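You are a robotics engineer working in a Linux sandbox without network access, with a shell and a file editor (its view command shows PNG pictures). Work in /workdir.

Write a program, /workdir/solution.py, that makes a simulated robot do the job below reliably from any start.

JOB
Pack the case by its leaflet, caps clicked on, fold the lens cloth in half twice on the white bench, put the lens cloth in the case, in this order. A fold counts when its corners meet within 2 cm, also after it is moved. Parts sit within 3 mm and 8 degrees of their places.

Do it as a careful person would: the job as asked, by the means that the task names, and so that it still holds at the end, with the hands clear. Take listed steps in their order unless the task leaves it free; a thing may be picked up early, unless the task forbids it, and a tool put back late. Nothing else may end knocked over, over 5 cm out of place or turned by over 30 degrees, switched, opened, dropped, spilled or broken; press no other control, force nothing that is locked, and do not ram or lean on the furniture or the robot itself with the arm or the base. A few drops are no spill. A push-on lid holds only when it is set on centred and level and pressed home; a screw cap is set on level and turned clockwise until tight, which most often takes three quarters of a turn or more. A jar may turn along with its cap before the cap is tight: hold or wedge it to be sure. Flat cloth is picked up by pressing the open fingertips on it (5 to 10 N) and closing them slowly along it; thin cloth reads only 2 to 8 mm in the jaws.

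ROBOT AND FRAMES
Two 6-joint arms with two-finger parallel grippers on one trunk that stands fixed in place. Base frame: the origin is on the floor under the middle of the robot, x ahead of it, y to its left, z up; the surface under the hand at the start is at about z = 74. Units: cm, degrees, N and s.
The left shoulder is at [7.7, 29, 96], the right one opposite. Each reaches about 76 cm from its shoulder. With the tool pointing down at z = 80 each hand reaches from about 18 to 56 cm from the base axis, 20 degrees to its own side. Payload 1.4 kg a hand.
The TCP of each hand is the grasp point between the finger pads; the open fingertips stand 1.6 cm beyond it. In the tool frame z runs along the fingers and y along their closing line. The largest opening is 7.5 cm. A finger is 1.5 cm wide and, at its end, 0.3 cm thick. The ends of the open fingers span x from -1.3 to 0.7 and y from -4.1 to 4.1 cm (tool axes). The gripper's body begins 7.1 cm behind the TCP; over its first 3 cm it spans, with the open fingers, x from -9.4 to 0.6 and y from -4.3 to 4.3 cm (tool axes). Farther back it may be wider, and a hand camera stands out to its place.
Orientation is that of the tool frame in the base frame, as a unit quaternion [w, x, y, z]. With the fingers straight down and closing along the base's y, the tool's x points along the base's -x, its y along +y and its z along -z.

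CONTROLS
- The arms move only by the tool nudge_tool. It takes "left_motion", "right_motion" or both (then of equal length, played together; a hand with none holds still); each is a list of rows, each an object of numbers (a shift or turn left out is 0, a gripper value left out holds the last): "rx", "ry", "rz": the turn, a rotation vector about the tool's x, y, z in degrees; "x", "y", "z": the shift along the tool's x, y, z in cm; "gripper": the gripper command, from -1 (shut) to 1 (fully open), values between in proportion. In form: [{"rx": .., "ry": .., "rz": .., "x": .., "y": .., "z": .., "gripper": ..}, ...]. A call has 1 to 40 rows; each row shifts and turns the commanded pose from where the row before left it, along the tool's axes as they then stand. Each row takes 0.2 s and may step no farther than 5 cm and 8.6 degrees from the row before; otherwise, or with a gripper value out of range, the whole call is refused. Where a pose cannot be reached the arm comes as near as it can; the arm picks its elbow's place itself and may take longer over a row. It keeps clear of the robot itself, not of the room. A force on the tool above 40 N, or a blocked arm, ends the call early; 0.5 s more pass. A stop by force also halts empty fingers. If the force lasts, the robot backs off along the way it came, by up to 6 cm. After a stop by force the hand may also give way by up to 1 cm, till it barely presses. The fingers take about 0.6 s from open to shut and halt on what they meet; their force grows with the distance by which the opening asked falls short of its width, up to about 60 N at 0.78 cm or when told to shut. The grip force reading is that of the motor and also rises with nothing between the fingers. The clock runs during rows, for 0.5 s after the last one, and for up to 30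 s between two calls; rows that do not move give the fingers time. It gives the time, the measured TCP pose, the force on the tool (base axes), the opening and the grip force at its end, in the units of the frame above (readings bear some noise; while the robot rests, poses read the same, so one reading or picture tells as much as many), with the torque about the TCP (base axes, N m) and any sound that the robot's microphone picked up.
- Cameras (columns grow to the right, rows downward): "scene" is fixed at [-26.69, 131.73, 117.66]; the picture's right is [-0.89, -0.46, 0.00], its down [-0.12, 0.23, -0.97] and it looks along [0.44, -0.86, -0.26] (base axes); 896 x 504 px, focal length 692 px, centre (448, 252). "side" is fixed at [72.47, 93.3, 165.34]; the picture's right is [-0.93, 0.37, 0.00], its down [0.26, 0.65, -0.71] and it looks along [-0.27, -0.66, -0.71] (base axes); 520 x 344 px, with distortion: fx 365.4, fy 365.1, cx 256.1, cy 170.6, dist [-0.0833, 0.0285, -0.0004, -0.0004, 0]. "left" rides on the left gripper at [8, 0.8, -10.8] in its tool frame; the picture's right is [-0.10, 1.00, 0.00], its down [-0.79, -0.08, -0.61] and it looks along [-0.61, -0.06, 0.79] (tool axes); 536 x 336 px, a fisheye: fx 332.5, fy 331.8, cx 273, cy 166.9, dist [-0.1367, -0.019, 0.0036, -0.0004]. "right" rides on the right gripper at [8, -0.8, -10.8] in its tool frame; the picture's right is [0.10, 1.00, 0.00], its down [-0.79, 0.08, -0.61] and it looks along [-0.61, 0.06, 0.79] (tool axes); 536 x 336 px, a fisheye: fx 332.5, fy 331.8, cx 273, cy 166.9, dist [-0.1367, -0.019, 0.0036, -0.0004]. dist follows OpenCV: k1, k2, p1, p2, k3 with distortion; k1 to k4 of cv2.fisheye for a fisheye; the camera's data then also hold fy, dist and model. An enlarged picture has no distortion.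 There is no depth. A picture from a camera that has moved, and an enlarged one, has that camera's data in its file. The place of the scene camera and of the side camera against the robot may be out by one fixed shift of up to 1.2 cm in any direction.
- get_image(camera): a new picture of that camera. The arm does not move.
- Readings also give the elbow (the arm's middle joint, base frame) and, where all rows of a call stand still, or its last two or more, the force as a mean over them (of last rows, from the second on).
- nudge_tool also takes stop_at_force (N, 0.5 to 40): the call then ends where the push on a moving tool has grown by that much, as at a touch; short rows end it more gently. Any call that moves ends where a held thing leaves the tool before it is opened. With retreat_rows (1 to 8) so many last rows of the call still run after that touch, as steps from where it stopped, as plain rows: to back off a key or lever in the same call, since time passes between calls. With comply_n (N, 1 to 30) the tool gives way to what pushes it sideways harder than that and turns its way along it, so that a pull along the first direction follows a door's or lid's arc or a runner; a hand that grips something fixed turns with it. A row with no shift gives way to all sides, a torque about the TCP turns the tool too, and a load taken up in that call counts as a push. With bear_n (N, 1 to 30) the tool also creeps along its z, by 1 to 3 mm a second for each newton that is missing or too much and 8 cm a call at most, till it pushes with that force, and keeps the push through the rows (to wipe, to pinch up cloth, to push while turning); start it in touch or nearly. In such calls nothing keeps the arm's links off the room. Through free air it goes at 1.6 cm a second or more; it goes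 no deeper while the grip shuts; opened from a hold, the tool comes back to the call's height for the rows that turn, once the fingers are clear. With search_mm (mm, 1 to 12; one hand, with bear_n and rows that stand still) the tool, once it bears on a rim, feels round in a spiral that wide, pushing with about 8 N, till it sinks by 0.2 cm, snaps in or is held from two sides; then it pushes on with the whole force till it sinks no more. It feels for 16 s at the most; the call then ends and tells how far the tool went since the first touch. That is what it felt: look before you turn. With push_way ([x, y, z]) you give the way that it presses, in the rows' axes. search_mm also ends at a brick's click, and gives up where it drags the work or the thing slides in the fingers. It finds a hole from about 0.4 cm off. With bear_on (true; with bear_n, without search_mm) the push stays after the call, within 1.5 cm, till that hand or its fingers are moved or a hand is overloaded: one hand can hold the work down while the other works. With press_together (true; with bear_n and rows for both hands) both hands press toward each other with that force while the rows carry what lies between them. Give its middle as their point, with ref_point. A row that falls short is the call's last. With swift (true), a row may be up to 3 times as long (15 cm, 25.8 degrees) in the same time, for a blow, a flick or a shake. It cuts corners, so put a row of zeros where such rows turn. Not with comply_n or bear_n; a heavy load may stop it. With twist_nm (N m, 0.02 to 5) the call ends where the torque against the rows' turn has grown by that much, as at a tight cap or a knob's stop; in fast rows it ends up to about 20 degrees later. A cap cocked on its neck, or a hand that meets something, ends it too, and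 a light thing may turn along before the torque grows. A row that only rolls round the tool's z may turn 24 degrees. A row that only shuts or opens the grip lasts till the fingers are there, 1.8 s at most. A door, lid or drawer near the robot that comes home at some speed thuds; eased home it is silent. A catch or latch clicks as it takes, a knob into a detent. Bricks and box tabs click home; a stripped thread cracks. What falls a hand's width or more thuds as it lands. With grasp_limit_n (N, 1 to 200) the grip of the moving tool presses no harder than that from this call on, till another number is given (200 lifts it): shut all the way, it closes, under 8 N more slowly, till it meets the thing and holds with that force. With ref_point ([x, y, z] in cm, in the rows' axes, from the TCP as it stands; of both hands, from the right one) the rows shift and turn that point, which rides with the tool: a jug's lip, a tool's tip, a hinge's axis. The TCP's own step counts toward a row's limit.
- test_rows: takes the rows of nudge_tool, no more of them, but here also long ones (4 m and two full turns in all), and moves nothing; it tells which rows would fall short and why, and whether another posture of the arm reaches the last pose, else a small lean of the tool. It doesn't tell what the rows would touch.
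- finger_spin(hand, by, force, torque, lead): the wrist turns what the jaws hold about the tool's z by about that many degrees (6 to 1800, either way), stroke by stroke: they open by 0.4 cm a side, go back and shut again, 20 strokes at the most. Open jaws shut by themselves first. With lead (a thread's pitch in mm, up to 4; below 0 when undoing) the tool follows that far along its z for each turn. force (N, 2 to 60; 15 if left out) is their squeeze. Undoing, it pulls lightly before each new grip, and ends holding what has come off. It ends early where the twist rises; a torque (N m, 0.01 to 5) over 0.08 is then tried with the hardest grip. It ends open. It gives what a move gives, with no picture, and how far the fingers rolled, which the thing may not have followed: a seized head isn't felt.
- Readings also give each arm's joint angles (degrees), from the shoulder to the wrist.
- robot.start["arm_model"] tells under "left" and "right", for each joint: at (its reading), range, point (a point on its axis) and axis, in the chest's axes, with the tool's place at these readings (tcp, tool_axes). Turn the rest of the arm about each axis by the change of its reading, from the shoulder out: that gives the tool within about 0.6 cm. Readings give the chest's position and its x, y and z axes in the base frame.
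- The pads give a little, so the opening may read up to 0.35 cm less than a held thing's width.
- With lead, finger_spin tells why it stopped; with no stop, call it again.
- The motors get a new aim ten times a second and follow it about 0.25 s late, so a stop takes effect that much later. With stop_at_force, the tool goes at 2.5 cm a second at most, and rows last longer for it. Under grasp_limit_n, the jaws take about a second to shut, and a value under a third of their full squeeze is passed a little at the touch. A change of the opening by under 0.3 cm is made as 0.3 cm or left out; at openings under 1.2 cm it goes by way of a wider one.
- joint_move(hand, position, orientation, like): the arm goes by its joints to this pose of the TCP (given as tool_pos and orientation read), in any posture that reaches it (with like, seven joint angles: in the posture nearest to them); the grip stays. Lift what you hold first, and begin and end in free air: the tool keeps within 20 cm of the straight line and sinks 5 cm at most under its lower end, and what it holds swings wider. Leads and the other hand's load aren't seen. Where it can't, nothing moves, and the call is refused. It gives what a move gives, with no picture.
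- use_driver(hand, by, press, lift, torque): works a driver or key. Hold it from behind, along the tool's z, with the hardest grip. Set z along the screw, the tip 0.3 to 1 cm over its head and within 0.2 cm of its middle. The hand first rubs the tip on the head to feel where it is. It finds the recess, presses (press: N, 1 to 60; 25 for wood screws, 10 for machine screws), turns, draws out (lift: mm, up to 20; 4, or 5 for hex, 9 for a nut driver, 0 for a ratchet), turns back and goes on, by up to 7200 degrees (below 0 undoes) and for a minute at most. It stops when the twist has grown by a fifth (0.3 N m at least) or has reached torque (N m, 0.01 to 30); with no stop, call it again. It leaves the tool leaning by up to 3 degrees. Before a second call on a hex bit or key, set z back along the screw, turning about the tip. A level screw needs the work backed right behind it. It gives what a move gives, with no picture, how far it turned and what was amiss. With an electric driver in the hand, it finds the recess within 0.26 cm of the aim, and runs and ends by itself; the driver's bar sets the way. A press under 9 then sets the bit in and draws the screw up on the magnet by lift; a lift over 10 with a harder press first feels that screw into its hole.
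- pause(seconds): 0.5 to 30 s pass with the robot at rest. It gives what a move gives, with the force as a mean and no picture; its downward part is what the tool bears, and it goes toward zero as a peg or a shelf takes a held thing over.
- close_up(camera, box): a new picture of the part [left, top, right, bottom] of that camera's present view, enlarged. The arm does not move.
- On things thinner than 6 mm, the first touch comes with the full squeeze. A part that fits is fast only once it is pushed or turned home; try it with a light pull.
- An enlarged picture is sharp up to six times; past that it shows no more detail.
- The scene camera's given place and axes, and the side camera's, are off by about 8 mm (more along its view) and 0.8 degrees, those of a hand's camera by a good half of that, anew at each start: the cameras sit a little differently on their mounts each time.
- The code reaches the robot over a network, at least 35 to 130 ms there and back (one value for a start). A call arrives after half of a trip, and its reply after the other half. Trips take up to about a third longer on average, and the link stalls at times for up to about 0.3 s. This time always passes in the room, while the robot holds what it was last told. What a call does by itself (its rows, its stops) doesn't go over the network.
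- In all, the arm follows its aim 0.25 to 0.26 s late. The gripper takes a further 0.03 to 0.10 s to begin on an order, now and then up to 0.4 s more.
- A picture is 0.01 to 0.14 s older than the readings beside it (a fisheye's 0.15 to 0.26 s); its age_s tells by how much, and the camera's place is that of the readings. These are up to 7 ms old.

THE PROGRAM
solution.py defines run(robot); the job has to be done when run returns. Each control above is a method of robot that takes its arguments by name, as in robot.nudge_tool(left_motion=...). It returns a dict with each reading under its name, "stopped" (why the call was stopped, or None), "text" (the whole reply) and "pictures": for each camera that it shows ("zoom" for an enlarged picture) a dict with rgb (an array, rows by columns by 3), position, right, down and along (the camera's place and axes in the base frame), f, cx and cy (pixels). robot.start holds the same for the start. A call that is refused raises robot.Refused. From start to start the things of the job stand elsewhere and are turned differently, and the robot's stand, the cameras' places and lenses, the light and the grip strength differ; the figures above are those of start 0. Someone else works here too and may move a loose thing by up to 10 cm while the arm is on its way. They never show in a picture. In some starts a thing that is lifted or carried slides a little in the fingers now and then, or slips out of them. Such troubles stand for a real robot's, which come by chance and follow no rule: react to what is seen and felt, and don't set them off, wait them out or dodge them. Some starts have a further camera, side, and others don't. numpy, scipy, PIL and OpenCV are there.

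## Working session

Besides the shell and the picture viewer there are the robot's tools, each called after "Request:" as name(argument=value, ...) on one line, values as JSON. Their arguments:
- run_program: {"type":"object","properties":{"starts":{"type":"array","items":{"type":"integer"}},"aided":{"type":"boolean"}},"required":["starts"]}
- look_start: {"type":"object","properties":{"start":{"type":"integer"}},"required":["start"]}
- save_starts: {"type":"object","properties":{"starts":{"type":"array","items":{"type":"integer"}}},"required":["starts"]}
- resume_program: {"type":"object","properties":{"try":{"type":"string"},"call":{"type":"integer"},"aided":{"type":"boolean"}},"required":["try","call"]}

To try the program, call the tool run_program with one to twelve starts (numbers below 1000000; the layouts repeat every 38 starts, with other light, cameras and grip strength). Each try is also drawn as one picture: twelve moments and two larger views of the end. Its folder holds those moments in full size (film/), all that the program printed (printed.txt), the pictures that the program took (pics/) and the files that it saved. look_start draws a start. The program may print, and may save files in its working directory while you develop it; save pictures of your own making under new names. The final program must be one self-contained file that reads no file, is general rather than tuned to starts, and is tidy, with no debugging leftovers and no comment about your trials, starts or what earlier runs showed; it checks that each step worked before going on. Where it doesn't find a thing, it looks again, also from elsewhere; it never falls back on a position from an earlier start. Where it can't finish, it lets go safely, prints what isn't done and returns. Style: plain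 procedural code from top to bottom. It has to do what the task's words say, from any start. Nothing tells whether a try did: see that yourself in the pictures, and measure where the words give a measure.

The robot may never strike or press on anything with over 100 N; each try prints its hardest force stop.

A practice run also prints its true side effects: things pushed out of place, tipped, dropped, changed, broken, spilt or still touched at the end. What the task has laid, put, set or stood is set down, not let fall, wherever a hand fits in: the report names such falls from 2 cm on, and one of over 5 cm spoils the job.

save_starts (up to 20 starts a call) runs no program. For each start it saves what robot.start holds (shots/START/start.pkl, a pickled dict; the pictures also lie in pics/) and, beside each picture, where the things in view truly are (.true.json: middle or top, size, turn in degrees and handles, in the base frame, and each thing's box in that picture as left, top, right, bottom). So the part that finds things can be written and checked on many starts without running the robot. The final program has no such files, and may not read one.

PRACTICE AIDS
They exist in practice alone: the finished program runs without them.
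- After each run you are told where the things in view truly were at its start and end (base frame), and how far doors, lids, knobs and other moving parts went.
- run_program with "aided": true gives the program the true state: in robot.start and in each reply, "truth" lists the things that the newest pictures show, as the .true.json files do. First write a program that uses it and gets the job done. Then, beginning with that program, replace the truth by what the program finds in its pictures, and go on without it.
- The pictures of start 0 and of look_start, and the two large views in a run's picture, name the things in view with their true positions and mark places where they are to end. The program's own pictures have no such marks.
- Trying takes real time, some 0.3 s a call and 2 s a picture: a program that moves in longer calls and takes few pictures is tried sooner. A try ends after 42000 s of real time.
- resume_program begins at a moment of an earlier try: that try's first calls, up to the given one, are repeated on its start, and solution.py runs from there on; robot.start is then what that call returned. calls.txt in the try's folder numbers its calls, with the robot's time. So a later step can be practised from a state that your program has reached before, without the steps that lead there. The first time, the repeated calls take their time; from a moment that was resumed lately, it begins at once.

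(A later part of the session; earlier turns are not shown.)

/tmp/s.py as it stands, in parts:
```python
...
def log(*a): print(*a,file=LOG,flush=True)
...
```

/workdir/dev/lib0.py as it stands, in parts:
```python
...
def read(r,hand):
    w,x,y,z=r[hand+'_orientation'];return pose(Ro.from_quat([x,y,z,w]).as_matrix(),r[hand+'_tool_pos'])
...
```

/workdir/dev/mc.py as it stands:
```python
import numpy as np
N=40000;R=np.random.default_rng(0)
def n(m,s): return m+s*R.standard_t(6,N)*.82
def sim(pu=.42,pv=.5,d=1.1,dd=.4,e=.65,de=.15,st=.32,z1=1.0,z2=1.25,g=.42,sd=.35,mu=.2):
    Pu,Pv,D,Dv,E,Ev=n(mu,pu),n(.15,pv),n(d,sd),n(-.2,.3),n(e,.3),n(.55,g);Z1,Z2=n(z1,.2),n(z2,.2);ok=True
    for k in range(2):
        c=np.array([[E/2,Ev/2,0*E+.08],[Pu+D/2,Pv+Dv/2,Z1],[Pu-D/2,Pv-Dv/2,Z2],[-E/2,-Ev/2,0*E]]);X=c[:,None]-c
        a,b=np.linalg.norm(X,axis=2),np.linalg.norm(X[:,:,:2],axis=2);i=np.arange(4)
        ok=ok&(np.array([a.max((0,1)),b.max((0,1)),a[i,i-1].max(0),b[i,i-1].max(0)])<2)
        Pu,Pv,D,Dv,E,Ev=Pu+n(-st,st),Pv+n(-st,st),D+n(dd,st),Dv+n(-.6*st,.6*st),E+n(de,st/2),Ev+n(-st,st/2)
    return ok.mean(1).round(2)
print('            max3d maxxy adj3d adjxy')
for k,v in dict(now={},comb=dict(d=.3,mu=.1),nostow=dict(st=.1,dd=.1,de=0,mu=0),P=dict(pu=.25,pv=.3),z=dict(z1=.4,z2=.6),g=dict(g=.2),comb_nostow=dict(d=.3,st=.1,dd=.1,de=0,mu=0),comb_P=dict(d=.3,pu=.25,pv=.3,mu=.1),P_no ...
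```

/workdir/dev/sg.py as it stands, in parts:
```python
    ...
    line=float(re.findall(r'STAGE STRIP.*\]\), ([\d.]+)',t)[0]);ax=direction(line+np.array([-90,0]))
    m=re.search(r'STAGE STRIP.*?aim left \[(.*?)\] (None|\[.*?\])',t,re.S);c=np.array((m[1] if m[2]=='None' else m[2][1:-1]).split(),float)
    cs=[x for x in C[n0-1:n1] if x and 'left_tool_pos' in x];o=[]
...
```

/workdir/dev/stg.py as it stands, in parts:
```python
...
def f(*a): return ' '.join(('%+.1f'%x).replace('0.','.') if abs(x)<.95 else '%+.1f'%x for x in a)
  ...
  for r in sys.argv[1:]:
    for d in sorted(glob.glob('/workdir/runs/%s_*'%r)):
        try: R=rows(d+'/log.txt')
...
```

```bash
cd /workdir/dev; for s in 3705 3714; do sed -n '/STAGE PACKET/,$p' /workdir/runs/113_start$s/log.txt | grep -v "^cost\|^LG" | cut -c1-230 | head -24; done; sed -n 51,133p p4.py
```

```text
STAGE PACKET call 546 754.0 1755 (array([37.5 , 19.75]), 108.43494606018066, 13.888361930847168, 13.888361930847168)
drag (array([37.5 , 19.75]), 108.43494606018066, 13.888361930847168, 13.888361930847168) [18.43 25.  ] [ 0. -5.  0.] 61
aim edge -0.4403200744082411
landed2 u [15.4 16.2 15.  15.5] v [ 0.8 -1.3 -0.3 -0.3] z [0.1 0.5 0.6 0.1] max 2.3 w 7.46 4.68 [ 9.5 22.6 27.2] 555
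nipped  u [15.7 16.4 15.2 15.7] v [ 0.3 -1.9 -1.  -0.9] z [0.1 0.5 0.7 0.1] max 2.3 w 7.46 0.2 [ 9.3 22.7 27.2] 559
dragged u [15.3 15.8 14.7 15.2] v [4.7 2.5 3.4 3.7] z [0.1 0.5 0.6 0.1] max 2.2 w 7.46 0.2 [-3.1 24.3 27.2] 560
dragged u [12.9 13.6 12.5 12.8] v [5.1 3.1 3.8 4.4] z [0.2 0.5 0.7 0.1] max 2.2 w 7.46 0.2 [-9.5 22.6 27.2] 562
dragged u [12.8 13.7 12.5 12.6] v [-5.8 -8.  -7.2 -6.6] z [0.2 0.4 0.7 0.1] max 2.4 w 7.46 0.2 [-9.6 22.6 27.2] 563
dragged u [8.1 8.8 7.8 8. ] v [-13.9 -16.1 -15.2 -14.8] z [0.2 0.4 0.7 0.1] max 2.3 w 7.46 0.2 [-2.5 24.4 27.2] 564
dragged u [4.4 5.3 4.3 4.3] v [-21.6 -23.7 -22.8 -22.3] z [0.2 0.4 0.7 0.1] max 2.3 w 7.46 0.2 [ 2.  24.4 27.2] 565
dragged u [4.4 5.3 4.2 4.2] v [-33.3 -35.4 -34.6 -34.1] z [0.2 0.4 0.7 0.1] max 2.3 w 7.46 0.2 [ 1.9 24.4 27.2] 567
dragged u [4.7 5.6 4.5 4.5] v [-44.5 -46.6 -45.8 -45.3] z [0.2 0.4 0.7 0.1] max 2.3 w 7.46 0.2 [ 1.9 24.5 27.2] 569
dragged u [-29.3 -28.6 -29.5 -29.5] v [-32.2 -34.2 -33.2 -33. ] z [0.2 0.4 0.8 0.1] max 2.1 w 7.46 0.2 [18.6 15.9 27.2] 570
dragged u [-44.3 -43.4 -44.4 -44.4] v [2.  0.1 1.1 1.1] z [0.2 0.4 0.8 0.1] max 2.1 w 7.46 0.2 [24.4 -2.  27.2] 571
  MOVED 572 tin [41.8 -6.8 76.1] [43.6 -6.7 76.1] 0 send follow
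  MOVED 572 loupe [ 41.9 -13.   76.3] [ 44.8 -12.8  76.3] 0 send follow
  MOVED 572 brush [48.1 -6.9 78.3] [49.8 -5.5 78.3] 0 send follow
  MOVED 572 blower [ 48.1 -13.1  79.1] [ 50.9 -11.6  79.1] 0 send follow
  MOVED 572 swab tube [54.3 -6.9 77.9] [55.9 -4.4 77.9] 0 send follow
  MOVED 572 cleaner [ 54.3 -13.1  78.6] [ 57.1 -10.5  78.6] 0 send follow
  MOVED 572 cleaner cap [ 54.3 -13.1  82. ] [ 57.1 -10.5  82. ] 0 send follow
  MOVED 572 swab cap [54.3 -6.9 81.2] [55.9 -4.4 81.2] 0 send follow
  MOVED 572 tin cap [41.8 -6.8 77.5] [43.6 -6.7 77.5] 0 send follow
  MOVED 572 case [ 48.  -19.5  75.2] [ 52.2 -17.9  75.2] 0 send follow
STAGE PACKET call 570 833.7 1811 (array([35.78, 13.67]), 108.43494987487793, 14.046475410461426, 14.046475410461426)
drag (array([35.78, 13.67]), 108.43494987487793, 14.046475410461426, 14.046475410461426) [18.43 25.  ] [ 0. -5.  0.] 58
aim edge -0.5685953151031001
landed2 u [14.5 14.3 13.5 14.1] v [1.1 0.7 0.7 0.5] z [0.2 0.9 1.3 0.1] max 1.5 w 7.46 4.69 [12.  28.2 27.2] 578
nipped  u [14.4 14.3 13.3 13.9] v [1.  0.6 0.2 0.4] z [0.2 0.9 1.4 0.1] max 1.8 w 7.46 0.33 [12.1 28.2 27.2] 582
dragged u [12.6 12.6 11.9 12.2] v [6.  5.5 5.1 5.4] z [0.2 0.9 1.3 0.1] max 1.6 w 7.46 0.3 [-8.2 29.5 27.2] 583
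dragged u [ 9.8 10.3  9.9  9.5] v [-2.5 -3.2 -3.9 -3.2] z [0.2 0.9 1.3 0.1] max 1.8 w 7.46 0.3 [-9.7 29.1 27.2] 585
dragged u [6.6 7.2 6.8 6.3] v [-12.4 -13.  -13.6 -13.1] z [0.2 0.9 1.3 0.1] max 1.6 w 7.46 0.3 [-3.8 30.4 27.2] 586
dragged u [3.1 3.8 3.4 2.8] v [-20.6 -21.2 -21.8 -21.3] z [0.2 0.9 1.3 0.1] max 1.7 w 7.46 0.3 [ 2.5 30.6 27.2] 587
dragged u [3.3 4.  3.6 2.9] v [-32.1 -32.7 -33.3 -32.8] z [0.2 0.9 1.3 0.1] max 1.7 w 7.46 0.3 [ 2.6 30.5 27.2] 588
dragged u [3.  3.8 3.4 2.6] v [-43.3 -44.  -44.6 -44. ] z [0.2 0.9 1.3 0.1] max 1.7 w 7.46 0.3 [ 2.6 30.5 27.2] 590
dragged u [-30.5 -29.7 -30.1 -30.9] v [-31.6 -32.3 -32.7 -32.3] z [0.2 0.9 1.3 0.1] max 1.6 w 7.46 0.3 [23.3 20.  27.2] 592
dragged u [-45.7 -44.9 -45.3 -46. ] v [1.7 1.2 0.8 0.8] z [0.2 0.9 1.3 0.1] max 1.5 w 7.46 0.3 [30.5 -2.6 27.2] 593
  MOVED 594 tin [ 41.9 -11.8  76.1] [ 42.9 -11.6  76.1] 0 send follow
  MOVED 594 loupe [ 41.9 -18.   76.3] [ 44.  -17.8  76.3] 0 send follow
  MOVED 594 brush [ 48.  -12.   78.3] [ 49.1 -10.7  78.3] 0 send follow
  MOVED 594 blower [ 48.  -18.1  79.1] [ 50.1 -16.8  79.1] 0 send follow
  MOVED 594 swab tube [ 54.2 -11.9  77.9] [55.2 -9.7 77.9] 0 send follow
  MOVED 594 cleaner [ 54.2 -18.2  78.6] [ 56.3 -15.8  78.6] 0 send follow
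  MOVED 594 cleaner cap [ 54.2 -18.2  82. ] [ 56.3 -15.8  82. ] 0 send follow
  MOVED 594 swab cap [ 54.2 -11.9  81.2] [55.2 -9.7 81.2] 0 send follow
  MOVED 594 tin cap [ 41.9 -11.8  77.5] [ 42.9 -11.6  77.5] 0 send follow
  MOVED 594 case [ 48.  -24.5  75.2] [ 51.2 -23.1  75.2] 0 send follow
dragged u [-46.9 -45.1 -44.9 -47.3] v [-7.3 -7.7 -8.7 -8. ] z [0.2 0.5 1.3 0.1] max 2.8 w 7.46 0.3 [30.6 -2.5 27.2] 594
def see_case(view):
    """The case as this view shows it, with the weight matrix of that pose; None if it is not seen well."""
    for attempt in range(2):
        if attempt or 'case' in W['scene']:
            guess = search_case(view) if attempt else W['scene']['case']
            T, share, count, information = fit([view], 'case', guess, ANY_CASE, (3, 3, 2, 1, .5, .3, .15, .15))
            if share > .55 and share * count > 90:
                return T, information
    return None


def align(views, held=()):
    """Takes out what is left of the arm's error in views from one pose, by the case and what is in it; tells whether that worked.

    What the hand holds moves along with it.
    """
    def correct(change):
        for view in views:
            view['tool'], view['camera'] = change @ view['tool'], change @ view['camera']
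        for name in held:
            W['scene'][name] = change @ W['scene'][name]

    case, best = W['scene']['case'], (.4, views[0]['tool'])
    packed = [name for name in SHAPE if seated(name) and name not in held]
    for wide in ((1, .6), (3, 2, 1.2, .6)):
        first = views[0]['tool']
        for reaches in (wide, (.4, .2, .15)):
            T, share, count, _ = fit(views, 'case', case, SAME_CASE, reaches, packed)
            correct(case @ inv(T))
        if share > best[0] and count > 60:
            best = share, views[0]['tool']
        correct(first @ inv(views[0]['tool']))
        if best[0] > .5:
            break
    correct(best[1] @ inv(first))
    return best[0] > .4


def see_fingertips(views):
    """Pixels of the two open fingertips: the ends of what stays dark in all of a hand's views."""
    bright = cv2.GaussianBlur(np.max([np.minimum(v['image'].max(2), .8) for v in views], 0), (0, 0), .6)
    dark = cv2.resize(bright, None, fx=4, fy=4, interpolation=cv2.INTER_CUBIC) < .55
    labels = cv2.connectedComponents(dark.astype(np.uint8))[1]
    tips = []
    for tip in FINGERTIPS:
        u, v = (4 * project(views[0], apply(views[0]['tool'], tip + [0, tip[1] / 5, -3.5]))).astype(int)
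        left = max(u - 200, 0)
        near = labels[v - 40:v + 40, left:u + 200]
        rows, columns = np.nonzero(labels[:, left:u + 200] == np.bincount(near[near > 0], minlength=1).argmax())
        tips.append([(left + columns[rows < rows.min() + 6].mean() + .5) / 4 - .5, rows.min() / 4 - .5])
    return np.array(tips)


def calibrate(sightings, tips):
    """Finds the joints' errors, the cameras' mounts and the case's place that best explain the sightings."""
    prior = np.r_[np.tile([.5, .8, 1, 4, 2.5, 2.5, 2, 1.2, .8, .6, .4, .6, .4, .4, .4], 2), 50, 50, 30]
    roots = [np.linalg.cholesky(np.linalg.inv(np.linalg.inv(information + 1e-6 * np.eye(6))
                                              + np.diag([.08] * 3 + [.2] * 3) ** 2)).T for _, _, information in sightings]
    first, home = W['scene']['case'], joints_for('left', tool([32, 13, 96]))

    def misfits(x):
        groups = []
        for hand, part in zip(SIDE, x[:30].reshape(2, 15)):
            W['offset'][hand], W['drift'][hand], W['mount'][hand] = part[:6], part[6:9], twist(part[9:])
            near_home = forward(hand, home + part[:6])[:3, 3] + part[6:9] - forward(hand, home)[:3, 3]
            groups.append(np.r_[near_home / .6, 0, 0, 0])
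        W['scene']['case'] = first @ twist(np.r_[x[30:32], 0, 0, 0, x[32]])
        for (view, seen, _), root in zip(sightings, roots):
            place_view(view)
            groups.append(root @ between(seen, inv(view['camera']) @ W['scene']['case']))
        for view, pixels in tips:
            place_view(view)
            groups.append(np.r_[(project(view, apply(view['tool'], FINGERTIPS)) - pixels).ravel() / 1.5, 0, 0])
        return np.array(groups)

    x = np.zeros(33)
    for turn in range(7 if tips else 3):
        r = misfits(x)
        J = np.stack([(misfits(x + d) - r) / .01 for d in .01 * np.eye(33)], -1).reshape(-1, 33)
        weight = np.repeat(1 / (1 + (turn > 1) * (r * r).sum(1) / 25), 6)
        x = x - np.linalg.solve(J.T @ (J * weight[:, None]) + np.diag(prior ** -2), J.T @ (weight * r.ravel()) + x / prior ** 2)
    return norm(misfits(x))
```

```bash
cd /workdir/runs; python3 - <<'E'
import cv2,numpy as np,glob
rows=[]
for s in (3705,3714,3719,3695,3697,3710):
    F=sorted(glob.glob('113_start%d/z*r.png'%s))[:4]
    rows.append(np.vstack([cv2.putText(cv2.resize(cv2.imread(f),(300,240)),str(s),(5,20),0,.6,(0,0,255)) for f in F]))
cv2.imwrite('/workdir/v/a.png',np.hstack(rows))
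E
```

```text
(no output)
```

View /workdir/v/a.png

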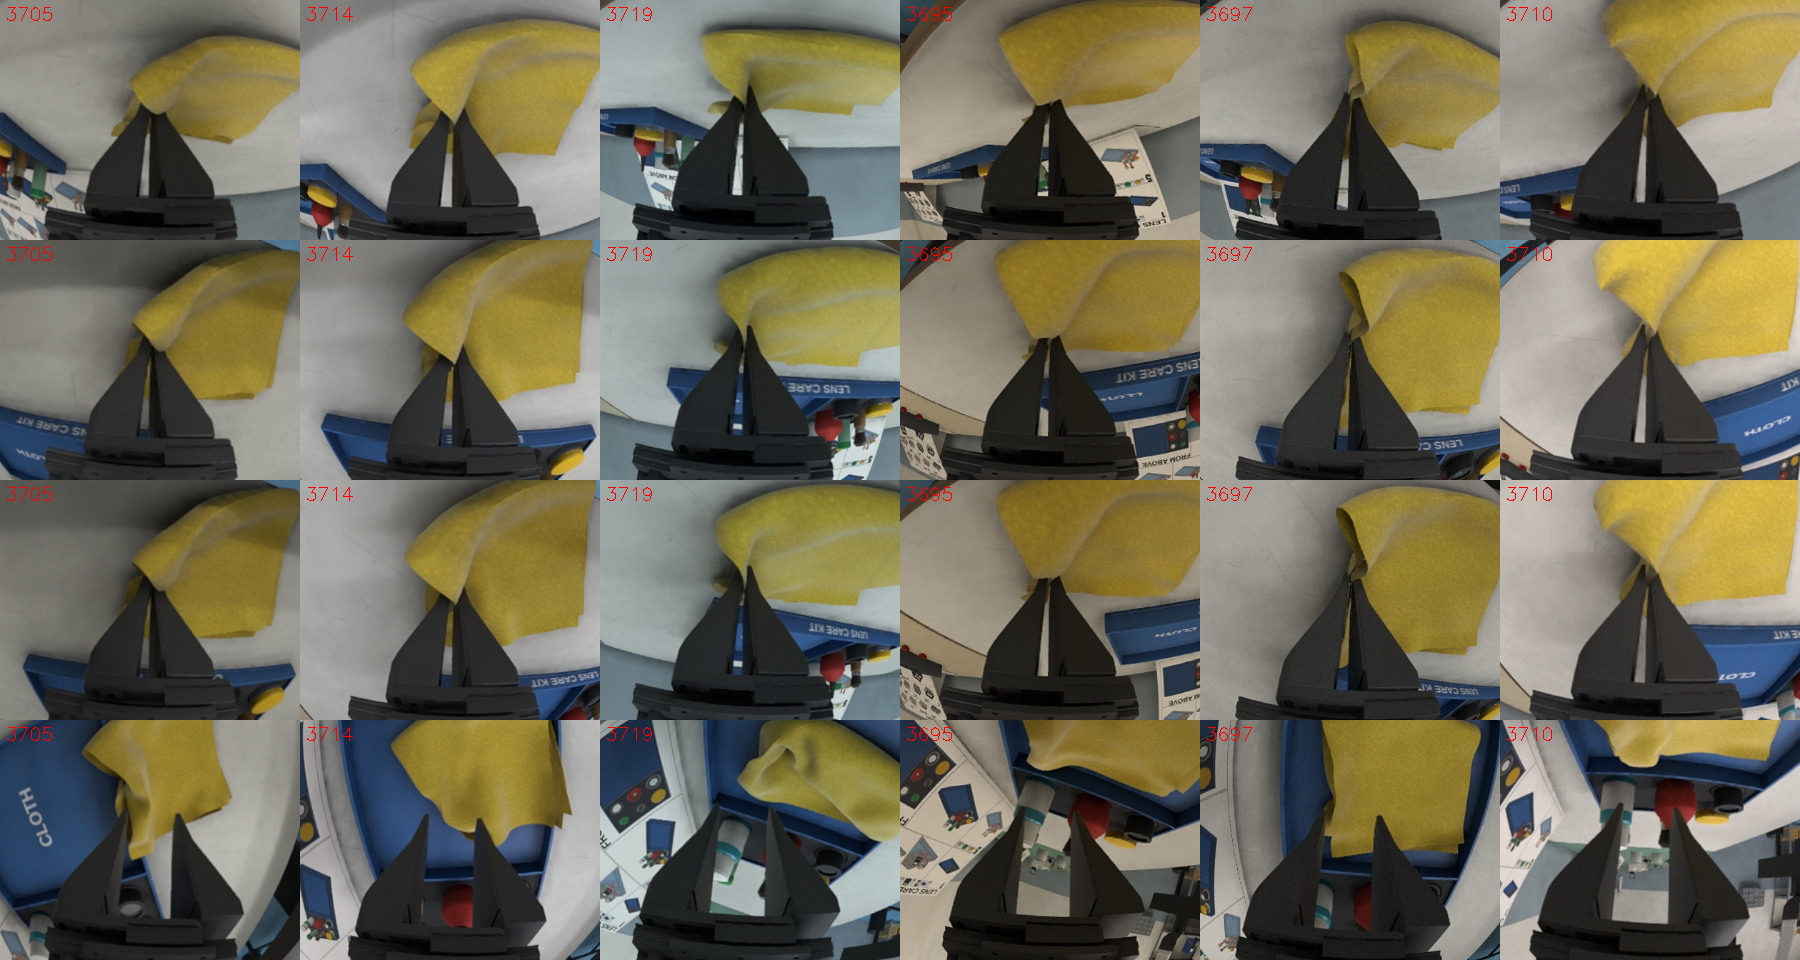

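```bash
cd /workdir/dev; cp p8.py p8_v17.py; cat > fl2.py <<'E'
from stg import *
for r in sys.argv[1:]:
    for d in sorted(glob.glob('/workdir/runs/%s_*'%r)):
        T=open(d+'/log.txt').read();R=rows(d+'/log.txt')
        if 'strip' not in R: continue
        u,v,z,*o=R['strip'][0];m=re.findall(r'^fold (.*)',T,re.M)[-1];fl=re.findall(r'STAGE FLAT.*array\(\[(.*?)\]\), (.*?), (.*?), (.*?)\)',T)[-1]
        s='%s L%-2d'%(d[-4:],int(d[-4:])%38)+' s,g,n '+f(u[0]-u[3],v[0]-v[3],v[1]-v[2])
        if 'rel2' in R: u,v,z,mx,*o=R['rel2'][0];s+=' w %.2f P %s = %.1f'%(R['way2'][0][4],f((u[1]+u[2]-u[0]-u[3])/2,(v[1]+v[2]-v[0]-v[3])/2),mx)
        print(s,'|',np.array(fl[0].split(','),float).round(),round(float(fl[1])),'|',re.sub(' +',' ',m),'again' if 'aim again' in T else '',*['N' for l in T.split('\n') if l.startswith(('aim left','aim right')) and 'None' in l])
E
python3 fl2.py 106 113 109 110 112
```

```text
2850 L0  s,g,n +.7 -.4 -.4 w 0.25 P -.1 +.1 = 2.4 | [45. 17.] 93 | [49.4 9.18] -10 [ 0. 25. 0.] [ 0. 15. 0.]  N
2852 L2  s,g,n +1.4 -.1 +1.5 w 0.18 P +1.0 -.6 = 3.2 | [37. 24.] 101 | [44.85 21.17] 10 [ 0. 25. 0.] [ 0. 15. 0.]  N
2853 L3  s,g,n +.6 +.2 -.0 w 0.20 P -.2 -.7 = 2.2 | [40. 25.] 94 | [45.5 18.11] 0 [ 0. 25. 0.] [ 0. 15. 0.] 
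2854 L4  s,g,n +.5 +.7 +.4 w 0.26 P -.5 +.2 = 1.8 | [47. 26.] 88 | [43.87 14.05] 20 [ 0. 35. 0.] [ 0. 15. 0.] 
2856 L6  s,g,n +.8 +.2 -.1 w 0.19 P +2.6 -2.7 = 5.0 | [48. 20.] 93 | [54.41 10.73] -10 [ 0. 35. 0.] [ 0. 15. 0.] 
2857 L7  s,g,n +.6 +.4 +.2 w 0.25 P +.0 +.2 = 1.6 | [51. 13.] 80 | [46.25 7.64] 0 [ 0. 25. 0.] [ 0. 15. 0.] 
2859 L9  s,g,n +.1 +.6 -.3 w 0.43 P -.3 +.2 = 1.6 | [46. 22.] 95 | [47.25 13.62] 0 [-12. 35. 0.] [ 0. 15. 0.] 
2861 L11 s,g,n +.6 +.2 -.2 w 0.22 P -.5 +.8 = 2.5 | [51. 20.] 78 | [44.4 7.96] 20 [ 0. 35. 0.] [ 0. 15. 0.] 
2869 L19 s,g,n +.4 +.0 -.1 w 0.25 P +.6 -.1 = 1.4 | [42. 21.] 96 | [44.6 15.19] 10 [-12. 25. 0.] [ 0. 15. 0.] 
2876 L26 s,g,n +.4 +.1 -.5 w 0.26 P +.4 -.2 = 1.2 | [45. 15.] 99 | [45.6 7.66] 10 [ 0. 25. 0.] [ 0. 15. 0.] 
3686 L0  s,g,n +.0 +.8 -.3 w 0.19 P -.5 +1.1 = 2.3 | [51. 24.] 85 | [47.5 13.48] 0 [-12. 35. 0.] [ 0. 15. 0.] 
3689 L3  s,g,n -1.0 -.6 -2.4 w 0.22 P -.3 +.0 = 2.4 | [41. 25.] 99 | [46.36 19.61] 10 [-24. 35. 0.] [ 0. 15. 0.] 
3690 L4  s,g,n +.4 +.6 -1.2 w 0.34 P +.9 -.7 = 2.2 | [47. 26.] 89 | [44.09 12.63] 20 [ 0. 35. 0.] [ 0. 15. 0.]  N
3692 L6  s,g,n -.2 +1.4 -.3 w 0.30 P -.8 +1.7 = 3.3 | [53. 25.] 90 | [50.5 12.24] 0 [-24. 45. 0.] [ 0. 15. 0.] 
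3695 L9  s,g,n +.1 +.6 -.2 w 0.32 P +.0 -.5 = 1.1 | [46. 22.] 94 | [47.5 13.63] 0 [-12. 35. 0.] [ 0. 15. 0.] 
3697 L11 s,g,n +.3 +.4 -.0 w 0.44 P -.6 +.9 = 2.4 | [51. 21.] 78 | [44.4 7.98] 20 [ 0. 35. 0.] [ 0. 15. 0.] 
3705 L19 s,g,n +.0 +.9 -.1 w 0.18 P +.2 -1.1 = 2.4 | [42. 21.] 97 | [43.9 15.47] 20 [-12. 25. 0.] [ 0. 15. 0.] 
3710 L24 s,g,n +.5 -.6 +.0 w 0.42 P -.2 -.0 = 1.3 | [43. 33.] 91 | [48.5 13.64] 0 [-24. 40. 0.] [ 0. 15. 0.] 
3714 L28 s,g,n +.4 +.4 +.0 w 0.49 P -.4 -.1 = 1.5 | [37. 15.] 98 | [43.94 9.35] 20 [ 0. 25. 0.] [ 0. 15. 0.] 
3716 L30 s,g,n +.0 +1.0 -.2 w 0.27 P -.4 +1.2 = 2.3 | [45. 17.] 103 | [44.4 4.97] 20 [-12. 25. 0.] [ 0. 15. 0.] 
3717 L31 s,g,n +.7 -.1 -.1 w 0.20 P +.3 +.4 = 1.9 | [55.  7.] 88 | [51.25 7.84] 0 [ 0. 25. 0.] [0. 5. 0.] 
3719 L33 s,g,n +.3 +.1 -.2 w 0.41 P +.6 -.8 = 1.6 | [48. 18.] 105 | [47.5 9.08] 0 [-12. 35. 0.] [ 0. 15. 0.] 
3196 L4  s,g,n +.3 +1.3 -.1 w 0.43 P +.0 +.6 = 2.0 | [46. 26.] 88 | [47.17 7.77] -10 [ 0. 35. 0.] [ 0. 15. 0.] 
3203 L11 s,g,n +.6 +.2 +.1 w 0.42 P +.4 -.2 = 1.8 | [51. 21.] 78 | [44.37 9.55] 20 [ 0. 35. 0.] [ 0. 15. 0.] 
3222 L30 s,g,n +.1 +.2 -.4 w 0.36 P +.5 -.0 = 1.3 | [46. 16.] 109 | [44.42 10.91] 20 [-12. 40. 0.] [0. 5. 0.] 
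3234 L4  s,g,n +.7 +.1 +.0 w 0.18 P +.6 +.2 = 1.9 | [47. 26.] 90 | [46.75 13.68] 0 [ 0. 40. 0.] [ 0. 15. 0.] 
3241 L11 s,g,n +.6 +.6 -.0 w 0.44 P -.1 +.6 = 1.8 | [51. 21.] 79 | [44.63 11.02] 20 [ 0. 35. 0.] [ 0. 15. 0.] 
3260 L30 s,g,n +.3 +.0 -.3 w 0.43 P +.2 +.4 = 1.5 | [46. 16.] 109 | [44.37 11.06] 20 [-12. 35. 0.] [0. 5. 0.] 
3272 L4  s,g,n +.5 +.5 -.1 w 0.39 P +.3 -.2 = 1.4 | [46. 26.] 87 | [46.07 13.86] 10 [ 0. 35. 0.] [ 0. 15. 0.] 
3279 L11 s,g,n +.7 +.2 +.3 w 0.21 P +.5 -.6 = 1.7 | [51. 21.] 78 | [44.14 9.49] 20 [ 0. 35. 0.] [ 0. 15. 0.] 
3298 L30 s,g,n +.4 +.2 -.2 w 0.45 P +.2 +.4 = 1.6 | [46. 16.] 108 | [45.12 9.08] 10 [-12. 35. 0.] [0. 5. 0.] 
3310 L4  s,g,n +.7 +.4 +.0 w 0.22 P -.1 +.9 = 2.6 | [46. 26.] 87 | [47.16 7.74] -10 [ 0. 35. 0.] [ 0. 15. 0.] 
3317 L11 s,g,n +.7 +.2 +.2 w 0.20 P +.4 -.1 = 1.9 | [51. 21.] 79 | [44.13 9.51] 20 [ 0. 35. 0.] [ 0. 15. 0.] 
3336 L30 s,g,n +.5 -.3 -.4 w 0.40 P -.2 +.4 = 1.5 | [46. 16.] 108 | [47. 9.12] 0 [-12. 35. 0.] [0. 5. 0.] 
3420 L0  s,g,n +.6 -.5 -.4 w 0.94 P +.1 +.4 = 1.3 | [45. 17.] 95 | [46.41 9.26] -10 [ 0. 25. 0.] [ 0. 15. 0.] 
3421 L1  s,g,n -1.1 +3.6 -.4 w 0.21 P +.1 +2.1 = 4.3 | [41. 25.] 99 | [47.96 15.52] -10 [ 0. 35. 0.] [ 0. 15. 0.]  N
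3424 L4  s,g,n +.4 +.7 +.4 w 0.42 P +.5 +.6 = 2.0 | [46. 26.] 88 | [43.67 13.91] 20 [ 0. 35. 0.] [ 0. 15. 0.]  N
3425 L5  s,g,n +.4 +.3 -.1 w 0.51 P +.4 -.4 = 1.8 | [42. 23.] 95 | [46.6 19.66] 10 [ 0. 25. 0.] [ 0. 15. 0.] 
3426 L6  s,g,n +.1 +1.5 +.0 w 0.47 P +.2 +1.3 = 2.5 | [49. 21.] 93 | [50.75 10.68] 0 [ 0. 35. 0.] [ 0. 15. 0.]  N
3430 L10 s,g,n +.8 -.0 +.0 w 0.27 P +.8 +.4 = 2.3 | [50. 25.] 83 | [54. 13.58] 0 [ 0. 40. 0.] [ 0. 15. 0.]  N
3431 L11 s,g,n +.3 +.5 -.3 w 0.36 P +.1 +.0 = 1.3 | [51. 21.] 79 | [47. 9.23] 0 [ 0. 35. 0.] [ 0. 15. 0.] 
3441 L21 s,g,n +.3 +.8 +.0 w 0.49 P +.3 -.1 = 1.5 | [40. 21.] 99 | [43.65 13.96] 20 [ 0. 25. 0.] [ 0. 15. 0.] 
3444 L24 s,g,n +.4 +.5 -.1 w 0.44 P +.5 -.4 = 1.6 | [39. 26.] 93 | [48.25 13.46] 0 [ 0. 25. 0.] [ 0. 15. 0.] 
3448 L28 s,g,n +.5 +.6 -.0 w 0.45 P +.1 +.2 = 1.6 | [37. 15.] 98 | [43.94 9.35] 20 [ 0. 25. 0.] [ 0. 15. 0.] 
3449 L29 s,g,n +.3 +.6 -.0 w 0.25 P +1.3 -.8 = 2.3 | [44. 26.] 82 | [45. 13.58] 0 [ 0. 25. 0.] [ 0. 15. 0.] 
3453 L33 s,g,n +.4 +.2 -.2 w 0.23 P +1.1 -.9 = 2.1 | [47. 19.] 99 | [47.5 9.08] 0 [ 0. 35. 0.] [ 0. 15. 0.] 
3500 L4  s,g,n +.6 +.3 +.1 w 0.22 P +.8 +.2 = 2.3 | [47. 26.] 89 | [46.75 13.72] 0 [ 0. 35. 0.] [ 0. 15. 0.]  N
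3507 L11 s,g,n +.2 +.7 -.1 w 0.45 P +.4 +.1 = 1.7 | [51. 21.] 77 | [44.43 9.37] 20 [ 0. 35. 0.] [ 0. 15. 0.] 
3526 L30 s,g,n +.0 +.4 -.3 w 0.47 P +.6 +.3 = 1.8 | [46. 16.] 109 | [44.41 10.95] 20 [-12. 35. 0.] [0. 5. 0.] 
3538 L4  s,g,n +.5 +.6 +.0 w 0.49 P -.0 +.7 = 1.7 | [46. 26.] 89 | [46.5 13.64] 0 [ 0. 35. 0.] [ 0. 15. 0.] 
3545 L11 s,g,n +.7 +.0 +.2 w 0.22 P +.8 -.6 = 1.7 | [50. 21.] 79 | [44.16 9.45] 20 [ 0. 35. 0.] [ 0. 15. 0.] 
3564 L30 s,g,n +.1 +.4 -.2 w 0.25 P +.0 +.4 = 1.6 | [46. 16.] 110 | [44.4 10.95] 20 [-12. 40. 0.] [0. 5. 0.] 
3576 L4  s,g,n +.7 +.0 -.1 w 0.26 P +.8 +.0 = 1.4 | [46. 26.] 89 | [46.25 13.76] 0 [ 0. 35. 0.] [ 0. 15. 0.] 
3583 L11 s,g,n +.7 +.3 +.1 w 0.22 P +.0 +.4 = 1.7 | [51. 21.] 80 | [44.09 9.62] 20 [ 0. 35. 0.] [ 0. 15. 0.] 
3602 L30 s,g,n +.0 +.9 -.3 w 0.29 P +.0 +2.1 = 3.8 | [46. 16.] 109 | [44.44 10.86] 20 [-12. 35. 0.] [0. 5. 0.] 
3614 L4  s,g,n +.6 +1.4 +.0 w 0.22 P +.4 +1.7 = 3.2 | [46. 26.] 89 | [43.59 14.13] 20 [ 0. 35. 0.] [ 0. 15. 0.] 
3621 L11 s,g,n +.5 +.2 +.1 w 0.43 P +.8 -.2 = 1.7 | [51. 21.] 78 | [44.16 9.45] 20 [ 0. 35. 0.] [ 0. 15. 0.] 
3640 L30 s,g,n +.4 +.0 -.4 w 0.27 P +.2 +1.1 = 1.7 | [46. 16.] 111 | [44.38 11.03] 20 [-12. 40. 0.] [0. 5. 0.] 
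```

```bash
cd /workdir/dev; python3 mc.py; cat > pw.py <<'E'
from stg import *
A=[]
for r in sys.argv[1:]:
    for d in sorted(glob.glob('/workdir/runs/%s_*'%r)):
        R=rows(d+'/log.txt');T=open(d+'/log.txt').read()
        if 'rel2' not in R: continue
        s='%s w %.2f %.2f'%(d[-4:],*R['way2'][0][4:6]);u,v,z,*o=R['shut2'][-1];s+=' in '+f(float(re.findall(r'aim far.* (\S+)\n',T)[-1]))+' c-tip'
        for t in('shut2','way2','laid2'):
            u,v,z,*o=R[t][-1];s+=' '+f((v[1]+v[2])/2-o[3][1])
        s+=' tip-far '+f(o[3][1]-max(v[0],v[3]))+' ev '+f(v[0]-v[3])+' | Pv'
        for t in('laid2','free2','borne2','stroked2','rel2'):
            u,v,z,*o=R[t][0];s+=' '+f((v[1]+v[2]-v[0]-v[3])/2)
        s+=' | Pu'
        for t in('laid2','free2','borne2','stroked2','rel2'):
            u,v,z,*o=R[t][0];s+=' '+f((u[1]+u[2]-u[0]-u[3])/2)
        A.append(((v[1]+v[2]-v[0]-v[3])/2,s+' = %.1f'%o[0]))
for a in sorted(A): print(a[1])
E
python3 pw.py 109 110 112 113
```

```text
            max3d maxxy adj3d adjxy
         now [0.38 0.64 0.67 0.78]
        comb [0.65 0.87 0.82 0.94]
      nostow [0.7  0.9  0.87 0.95]
           P [0.5  0.74 0.75 0.81]
           z [0.59 0.64 0.75 0.78]
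           g [0.41 0.66 0.69 0.79]
 comb_nostow [0.86 0.96 0.91 0.97]
      comb_P [0.78 0.94 0.91 0.97]
    P_nostow [0.85 0.96 0.94 0.97]
         all [0.95 0.99 0.97 0.99]
3705 w 0.18 0.24 in +3.0 c-tip +.7 +.6 +.6 tip-far -2.1 ev +1.2 | Pv -.9 -1.4 -0.9 -1.1 -1.1 | Pu -4.1 -5.0 -.1 +.1 +.2 = 2.4
3453 w 0.23 0.16 in +3.0 c-tip +.9 +.9 +0.9 tip-far -2.5 ev +1.3 | Pv -.9 -1.4 -1.1 -1.0 -.9 | Pu -2.6 -.1 +.2 +1.3 +1.1 = 2.1
3719 w 0.41 0.43 in +3.1 c-tip +2.0 +1.8 +1.9 tip-far -2.8 ev +.3 | Pv -.8 -.8 -.8 -.9 -.8 | Pu -3.6 -.5 -.5 +.4 +.6 = 1.6
3449 w 0.25 0.25 in +2.9 c-tip +1.8 +1.6 +1.8 tip-far -3.0 ev +.7 | Pv -.9 -.9 -.8 -.8 -.8 | Pu -2.7 +.2 +.2 +1.6 +1.3 = 2.3
3690 w 0.34 0.28 in +2.8 c-tip +.8 +.8 +.7 tip-far -2.1 ev +.9 | Pv -1.0 -.9 -.8 -.6 -.7 | Pu -3.4 -.5 -.3 +.7 +.9 = 2.2
3279 w 0.21 0.24 in +3.1 c-tip +1.5 +1.7 +1.5 tip-far -2.8 ev +.4 | Pv -1.1 -.8 -.5 -.5 -.6 | Pu -2.4 -.3 -.0 +.5 +.5 = 1.7
3545 w 0.22 0.40 in +2.9 c-tip +1.4 +1.4 +1.4 tip-far -2.3 ev +.4 | Pv -.8 -.6 -.6 -.5 -.6 | Pu -2.7 -.3 -.3 +.5 +.8 = 1.7
3695 w 0.32 0.40 in +3.1 c-tip +2.0 +1.9 +2.0 tip-far -3.0 ev +.4 | Pv -.8 -.4 -.4 -.4 -.5 | Pu -3.4 -.8 -.8 -.2 +.0 = 1.1
3425 w 0.51 0.37 in +3.1 c-tip +1.3 +1.2 +1.4 tip-far -2.2 ev +.5 | Pv -.6 -.6 -.5 -.4 -.4 | Pu -3.1 -.4 -.4 +.4 +.4 = 1.8
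3444 w 0.44 0.36 in +2.7 c-tip +2.2 +2.5 +2.5 tip-far -3.5 ev +.7 | Pv -.7 -.5 -.3 -.3 -.4 | Pu -3.0 -.0 -.1 +.6 +.5 = 1.6
3203 w 0.42 0.42 in +3.1 c-tip +1.8 +1.9 +2.0 tip-far -2.7 ev +.3 | Pv -.5 -.2 -.2 -.1 -.2 | Pu -3.0 -.5 -.5 +.4 +.4 = 1.8
3621 w 0.43 0.39 in +3.1 c-tip +2.0 +2.0 +2.0 tip-far -2.7 ev +.4 | Pv -.5 -.2 -.2 -.0 -.2 | Pu -2.5 -.2 -.2 +.5 +.8 = 1.7
3272 w 0.39 0.40 in +2.9 c-tip +1.4 +1.5 +1.6 tip-far -2.5 ev +.6 | Pv -.6 -.4 -.4 -.1 -.2 | Pu -3.3 -.5 -.5 +.5 +.3 = 1.4
3714 w 0.49 0.40 in +3.1 c-tip +2.1 +2.4 +2.3 tip-far -2.8 ev +.5 | Pv -.2 -.1 -.1 -.1 -.1 | Pu -3.4 -1.2 -1.4 -.4 -.4 = 1.5
3317 w 0.20 0.40 in +2.8 c-tip +1.9 +1.9 +1.9 tip-far -2.5 ev +.3 | Pv -.5 -.2 -.2 +.0 -.1 | Pu -2.5 -.0 -.0 +.6 +.4 = 1.9
3441 w 0.49 0.24 in +3.0 c-tip +1.9 +1.9 +1.9 tip-far -2.7 ev +.8 | Pv -.5 -.3 -.2 -.1 -.1 | Pu -3.1 -.6 -.6 +.3 +.3 = 1.5
3222 w 0.36 0.25 in +3.0 c-tip +1.8 +2.0 +2.0 tip-far -2.1 ev +.2 | Pv +.0 +.0 +.1 +.1 -.0 | Pu -3.1 -.4 -.4 +.7 +.5 = 1.3
3710 w 0.42 0.25 in +2.8 c-tip +2.0 +2.1 +2.1 tip-far -3.1 ev +.3 | Pv -.9 -.4 -.4 -.1 -.0 | Pu -3.7 -.9 -.9 -.2 -.2 = 1.3
3431 w 0.36 0.42 in +3.1 c-tip +1.6 +1.5 +1.7 tip-far -2.4 ev +.6 | Pv -.4 +.1 +.2 +.1 +.0 | Pu -3.2 -.9 -.9 +.2 +.1 = 1.3
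3576 w 0.26 0.24 in +3.0 c-tip +1.1 +1.1 +1.3 tip-far -2.6 ev +.6 | Pv -1.0 -.4 -.4 -.1 +.0 | Pu -3.1 +.2 +.3 +.7 +.8 = 1.4
3689 w 0.22 0.18 in +2.8 c-tip +.9 +.9 +.8 tip-far -2.5 ev -.6 | Pv -1.5 -.5 -.4 -.0 +.0 | Pu -3.9 -1.4 -1.3 -.3 -.3 = 2.4
3507 w 0.45 0.26 in +3.0 c-tip +1.4 +1.3 +1.3 tip-far -2.3 ev +.8 | Pv -.6 -.0 +.0 +.2 +.1 | Pu -3.2 -.5 -.5 +.2 +.4 = 1.7
3500 w 0.22 0.40 in +2.8 c-tip +1.8 +1.9 +1.8 tip-far -2.3 ev +.5 | Pv -.2 +.0 +.2 +.3 +.2 | Pu -2.6 -.1 +.2 +.9 +.8 = 2.3
3234 w 0.18 0.37 in +3.0 c-tip +1.4 +1.5 +1.3 tip-far -2.6 ev +1.3 | Pv -.6 -.1 -.1 +.2 +.2 | Pu -2.7 +.1 +.1 +.6 +.6 = 1.9
3448 w 0.45 0.45 in +2.8 c-tip +1.9 +2.1 +2.0 tip-far -2.3 ev +.6 | Pv +.0 +.2 +.2 +.3 +.2 | Pu -2.8 -.6 -.8 +.2 +.1 = 1.6
3526 w 0.47 0.36 in +2.8 c-tip +1.9 +2.1 +2.0 tip-far -2.6 ev +.6 | Pv -.3 +.2 +.2 +.3 +.3 | Pu -3.3 -.1 -.0 +.8 +.6 = 1.8
3420 w 0.94 0.23 in +2.8 c-tip +2.4 +2.5 +2.2 tip-far -2.6 ev -.1 | Pv -.4 -.0 +.0 +.4 +.4 | Pu -3.1 -.5 -.6 +.1 +.1 = 1.3
3717 w 0.20 0.37 in +3.0 c-tip +1.4 +1.2 +1.4 tip-far -2.4 ev +1.1 | Pv -.5 +.2 +.3 +.5 +.4 | Pu -4.3 -1.2 -.8 -.1 +.3 = 1.9
3564 w 0.25 0.34 in +2.9 c-tip +1.8 +2.0 +1.8 tip-far -2.2 ev +.5 | Pv -.1 +.1 +.3 +.4 +.4 | Pu -3.6 -1.5 -.9 +.0 +.0 = 1.6
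3583 w 0.22 0.41 in +2.6 c-tip +1.4 +1.5 +1.5 tip-far -1.8 ev +.3 | Pv -.2 +.4 +.4 +.5 +.4 | Pu -2.5 -.7 -.7 +.1 +.0 = 1.7
3260 w 0.43 0.40 in +2.8 c-tip +1.9 +2.1 +1.9 tip-far -2.3 ev +.2 | Pv -.3 +.1 +.3 +.3 +.4 | Pu -3.3 -.5 -.6 +.3 +.2 = 1.5
3430 w 0.27 0.41 in +2.8 c-tip +1.2 +1.3 +1.2 tip-far -2.1 ev +.8 | Pv -.5 -.1 -.0 +.5 +.4 | Pu -2.4 -3.9 -3.8 +1.0 +.8 = 2.3
3298 w 0.45 0.41 in +3.0 c-tip +2.1 +2.1 +2.0 tip-far -2.8 ev +.5 | Pv -.5 -.0 +.2 +.4 +.4 | Pu -3.3 -.4 -.4 +.6 +.2 = 1.6
3336 w 0.40 0.43 in +2.9 c-tip +1.8 +1.9 +1.9 tip-far -2.1 ev -.1 | Pv -.1 +.0 +.3 +.4 +.4 | Pu -3.5 -1.1 -1.0 -.0 -.2 = 1.5
3196 w 0.43 0.40 in +2.9 c-tip +2.6 +2.5 +2.5 tip-far -3.0 ev +1.2 | Pv +.1 +.4 +.6 +.6 +.6 | Pu -3.4 -.6 -.5 +.1 +.0 = 2.0
3424 w 0.42 0.38 in +2.9 c-tip +1.5 +1.6 +1.8 tip-far -2.5 ev +.9 | Pv -.3 +.5 +.5 +.6 +.6 | Pu -2.8 -.2 -.2 +.7 +.5 = 2.0
3241 w 0.44 0.26 in +3.1 c-tip +1.8 +1.9 +1.9 tip-far -2.3 ev +.8 | Pv +.0 +.4 +.4 +.6 +.6 | Pu -3.0 -.8 -1.0 -.1 -.1 = 1.8
3538 w 0.49 0.39 in +2.7 c-tip +2.1 +2.2 +2.3 tip-far -2.7 ev +.6 | Pv -.1 +.5 +.6 +.8 +.7 | Pu -2.8 -.8 -.9 -.0 -.0 = 1.7
3697 w 0.44 0.43 in +3.2 c-tip +1.8 +1.9 +1.8 tip-far -2.6 ev +1.6 | Pv -.0 +.7 +.6 +0.9 +.9 | Pu -3.9 -1.6 -1.8 -.9 -.6 = 2.4
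3310 w 0.22 0.21 in +3.1 c-tip +1.4 +1.3 +1.4 tip-far -3.0 ev +2.3 | Pv -.5 +.4 +.3 +.9 +.9 | Pu -3.8 -1.3 -.7 -.1 -.1 = 2.6
3686 w 0.19 0.80 in +2.8 c-tip +1.6 +1.7 +1.8 tip-far -2.8 ev +.8 | Pv -.6 -.6 -.4 +1.0 +1.1 | Pu -4.3 -4.1 -3.8 -.5 -.5 = 2.3
3640 w 0.27 0.27 in +2.8 c-tip +1.9 +2.1 +1.9 tip-far -1.9 ev +.1 | Pv +.0 +.1 +.4 +1.2 +1.1 | Pu -3.4 -1.2 -1.1 -.4 +.2 = 1.7
3716 w 0.27 0.36 in +3.1 c-tip +1.8 +2.0 +1.8 tip-far -2.3 ev +1.1 | Pv -.0 +.9 +.8 +1.2 +1.2 | Pu -3.9 -1.5 -1.6 -.6 -.4 = 2.3
3426 w 0.47 0.43 in +3.0 c-tip +2.8 +2.8 +3.0 tip-far -2.8 ev +1.4 | Pv +.9 +1.2 +1.1 +1.3 +1.3 | Pu -3.1 -.2 -.4 +.4 +.2 = 2.5
3614 w 0.22 0.39 in +3.1 c-tip +.9 +1.0 +1.0 tip-far -2.0 ev +1.7 | Pv -.1 +1.0 +1.0 +1.4 +1.7 | Pu -3.1 -2.5 -2.4 +.2 +.4 = 3.2
3692 w 0.30 0.24 in +2.9 c-tip +1.9 +1.8 +1.7 tip-far -2.3 ev +1.3 | Pv +.1 +.5 +.8 +1.7 +1.7 | Pu -4.3 -1.1 -1.1 -1.0 -.8 = 3.3
3421 w 0.21 0.42 in +2.8 c-tip +1.2 +1.4 +1.1 tip-far -1.9 ev +3.6 | Pv +1.0 +1.8 +1.8 +2.0 +2.1 | Pu -4.3 -.2 -.2 +.2 +.1 = 4.3
3602 w 0.29 0.43 in +2.9 c-tip +2.0 +2.1 +2.0 tip-far -2.4 ev +2.5 | Pv +.8 +1.1 +1.2 +2.3 +2.1 | Pu -3.5 -4.2 -4.0 +.2 +.0 = 3.8
```

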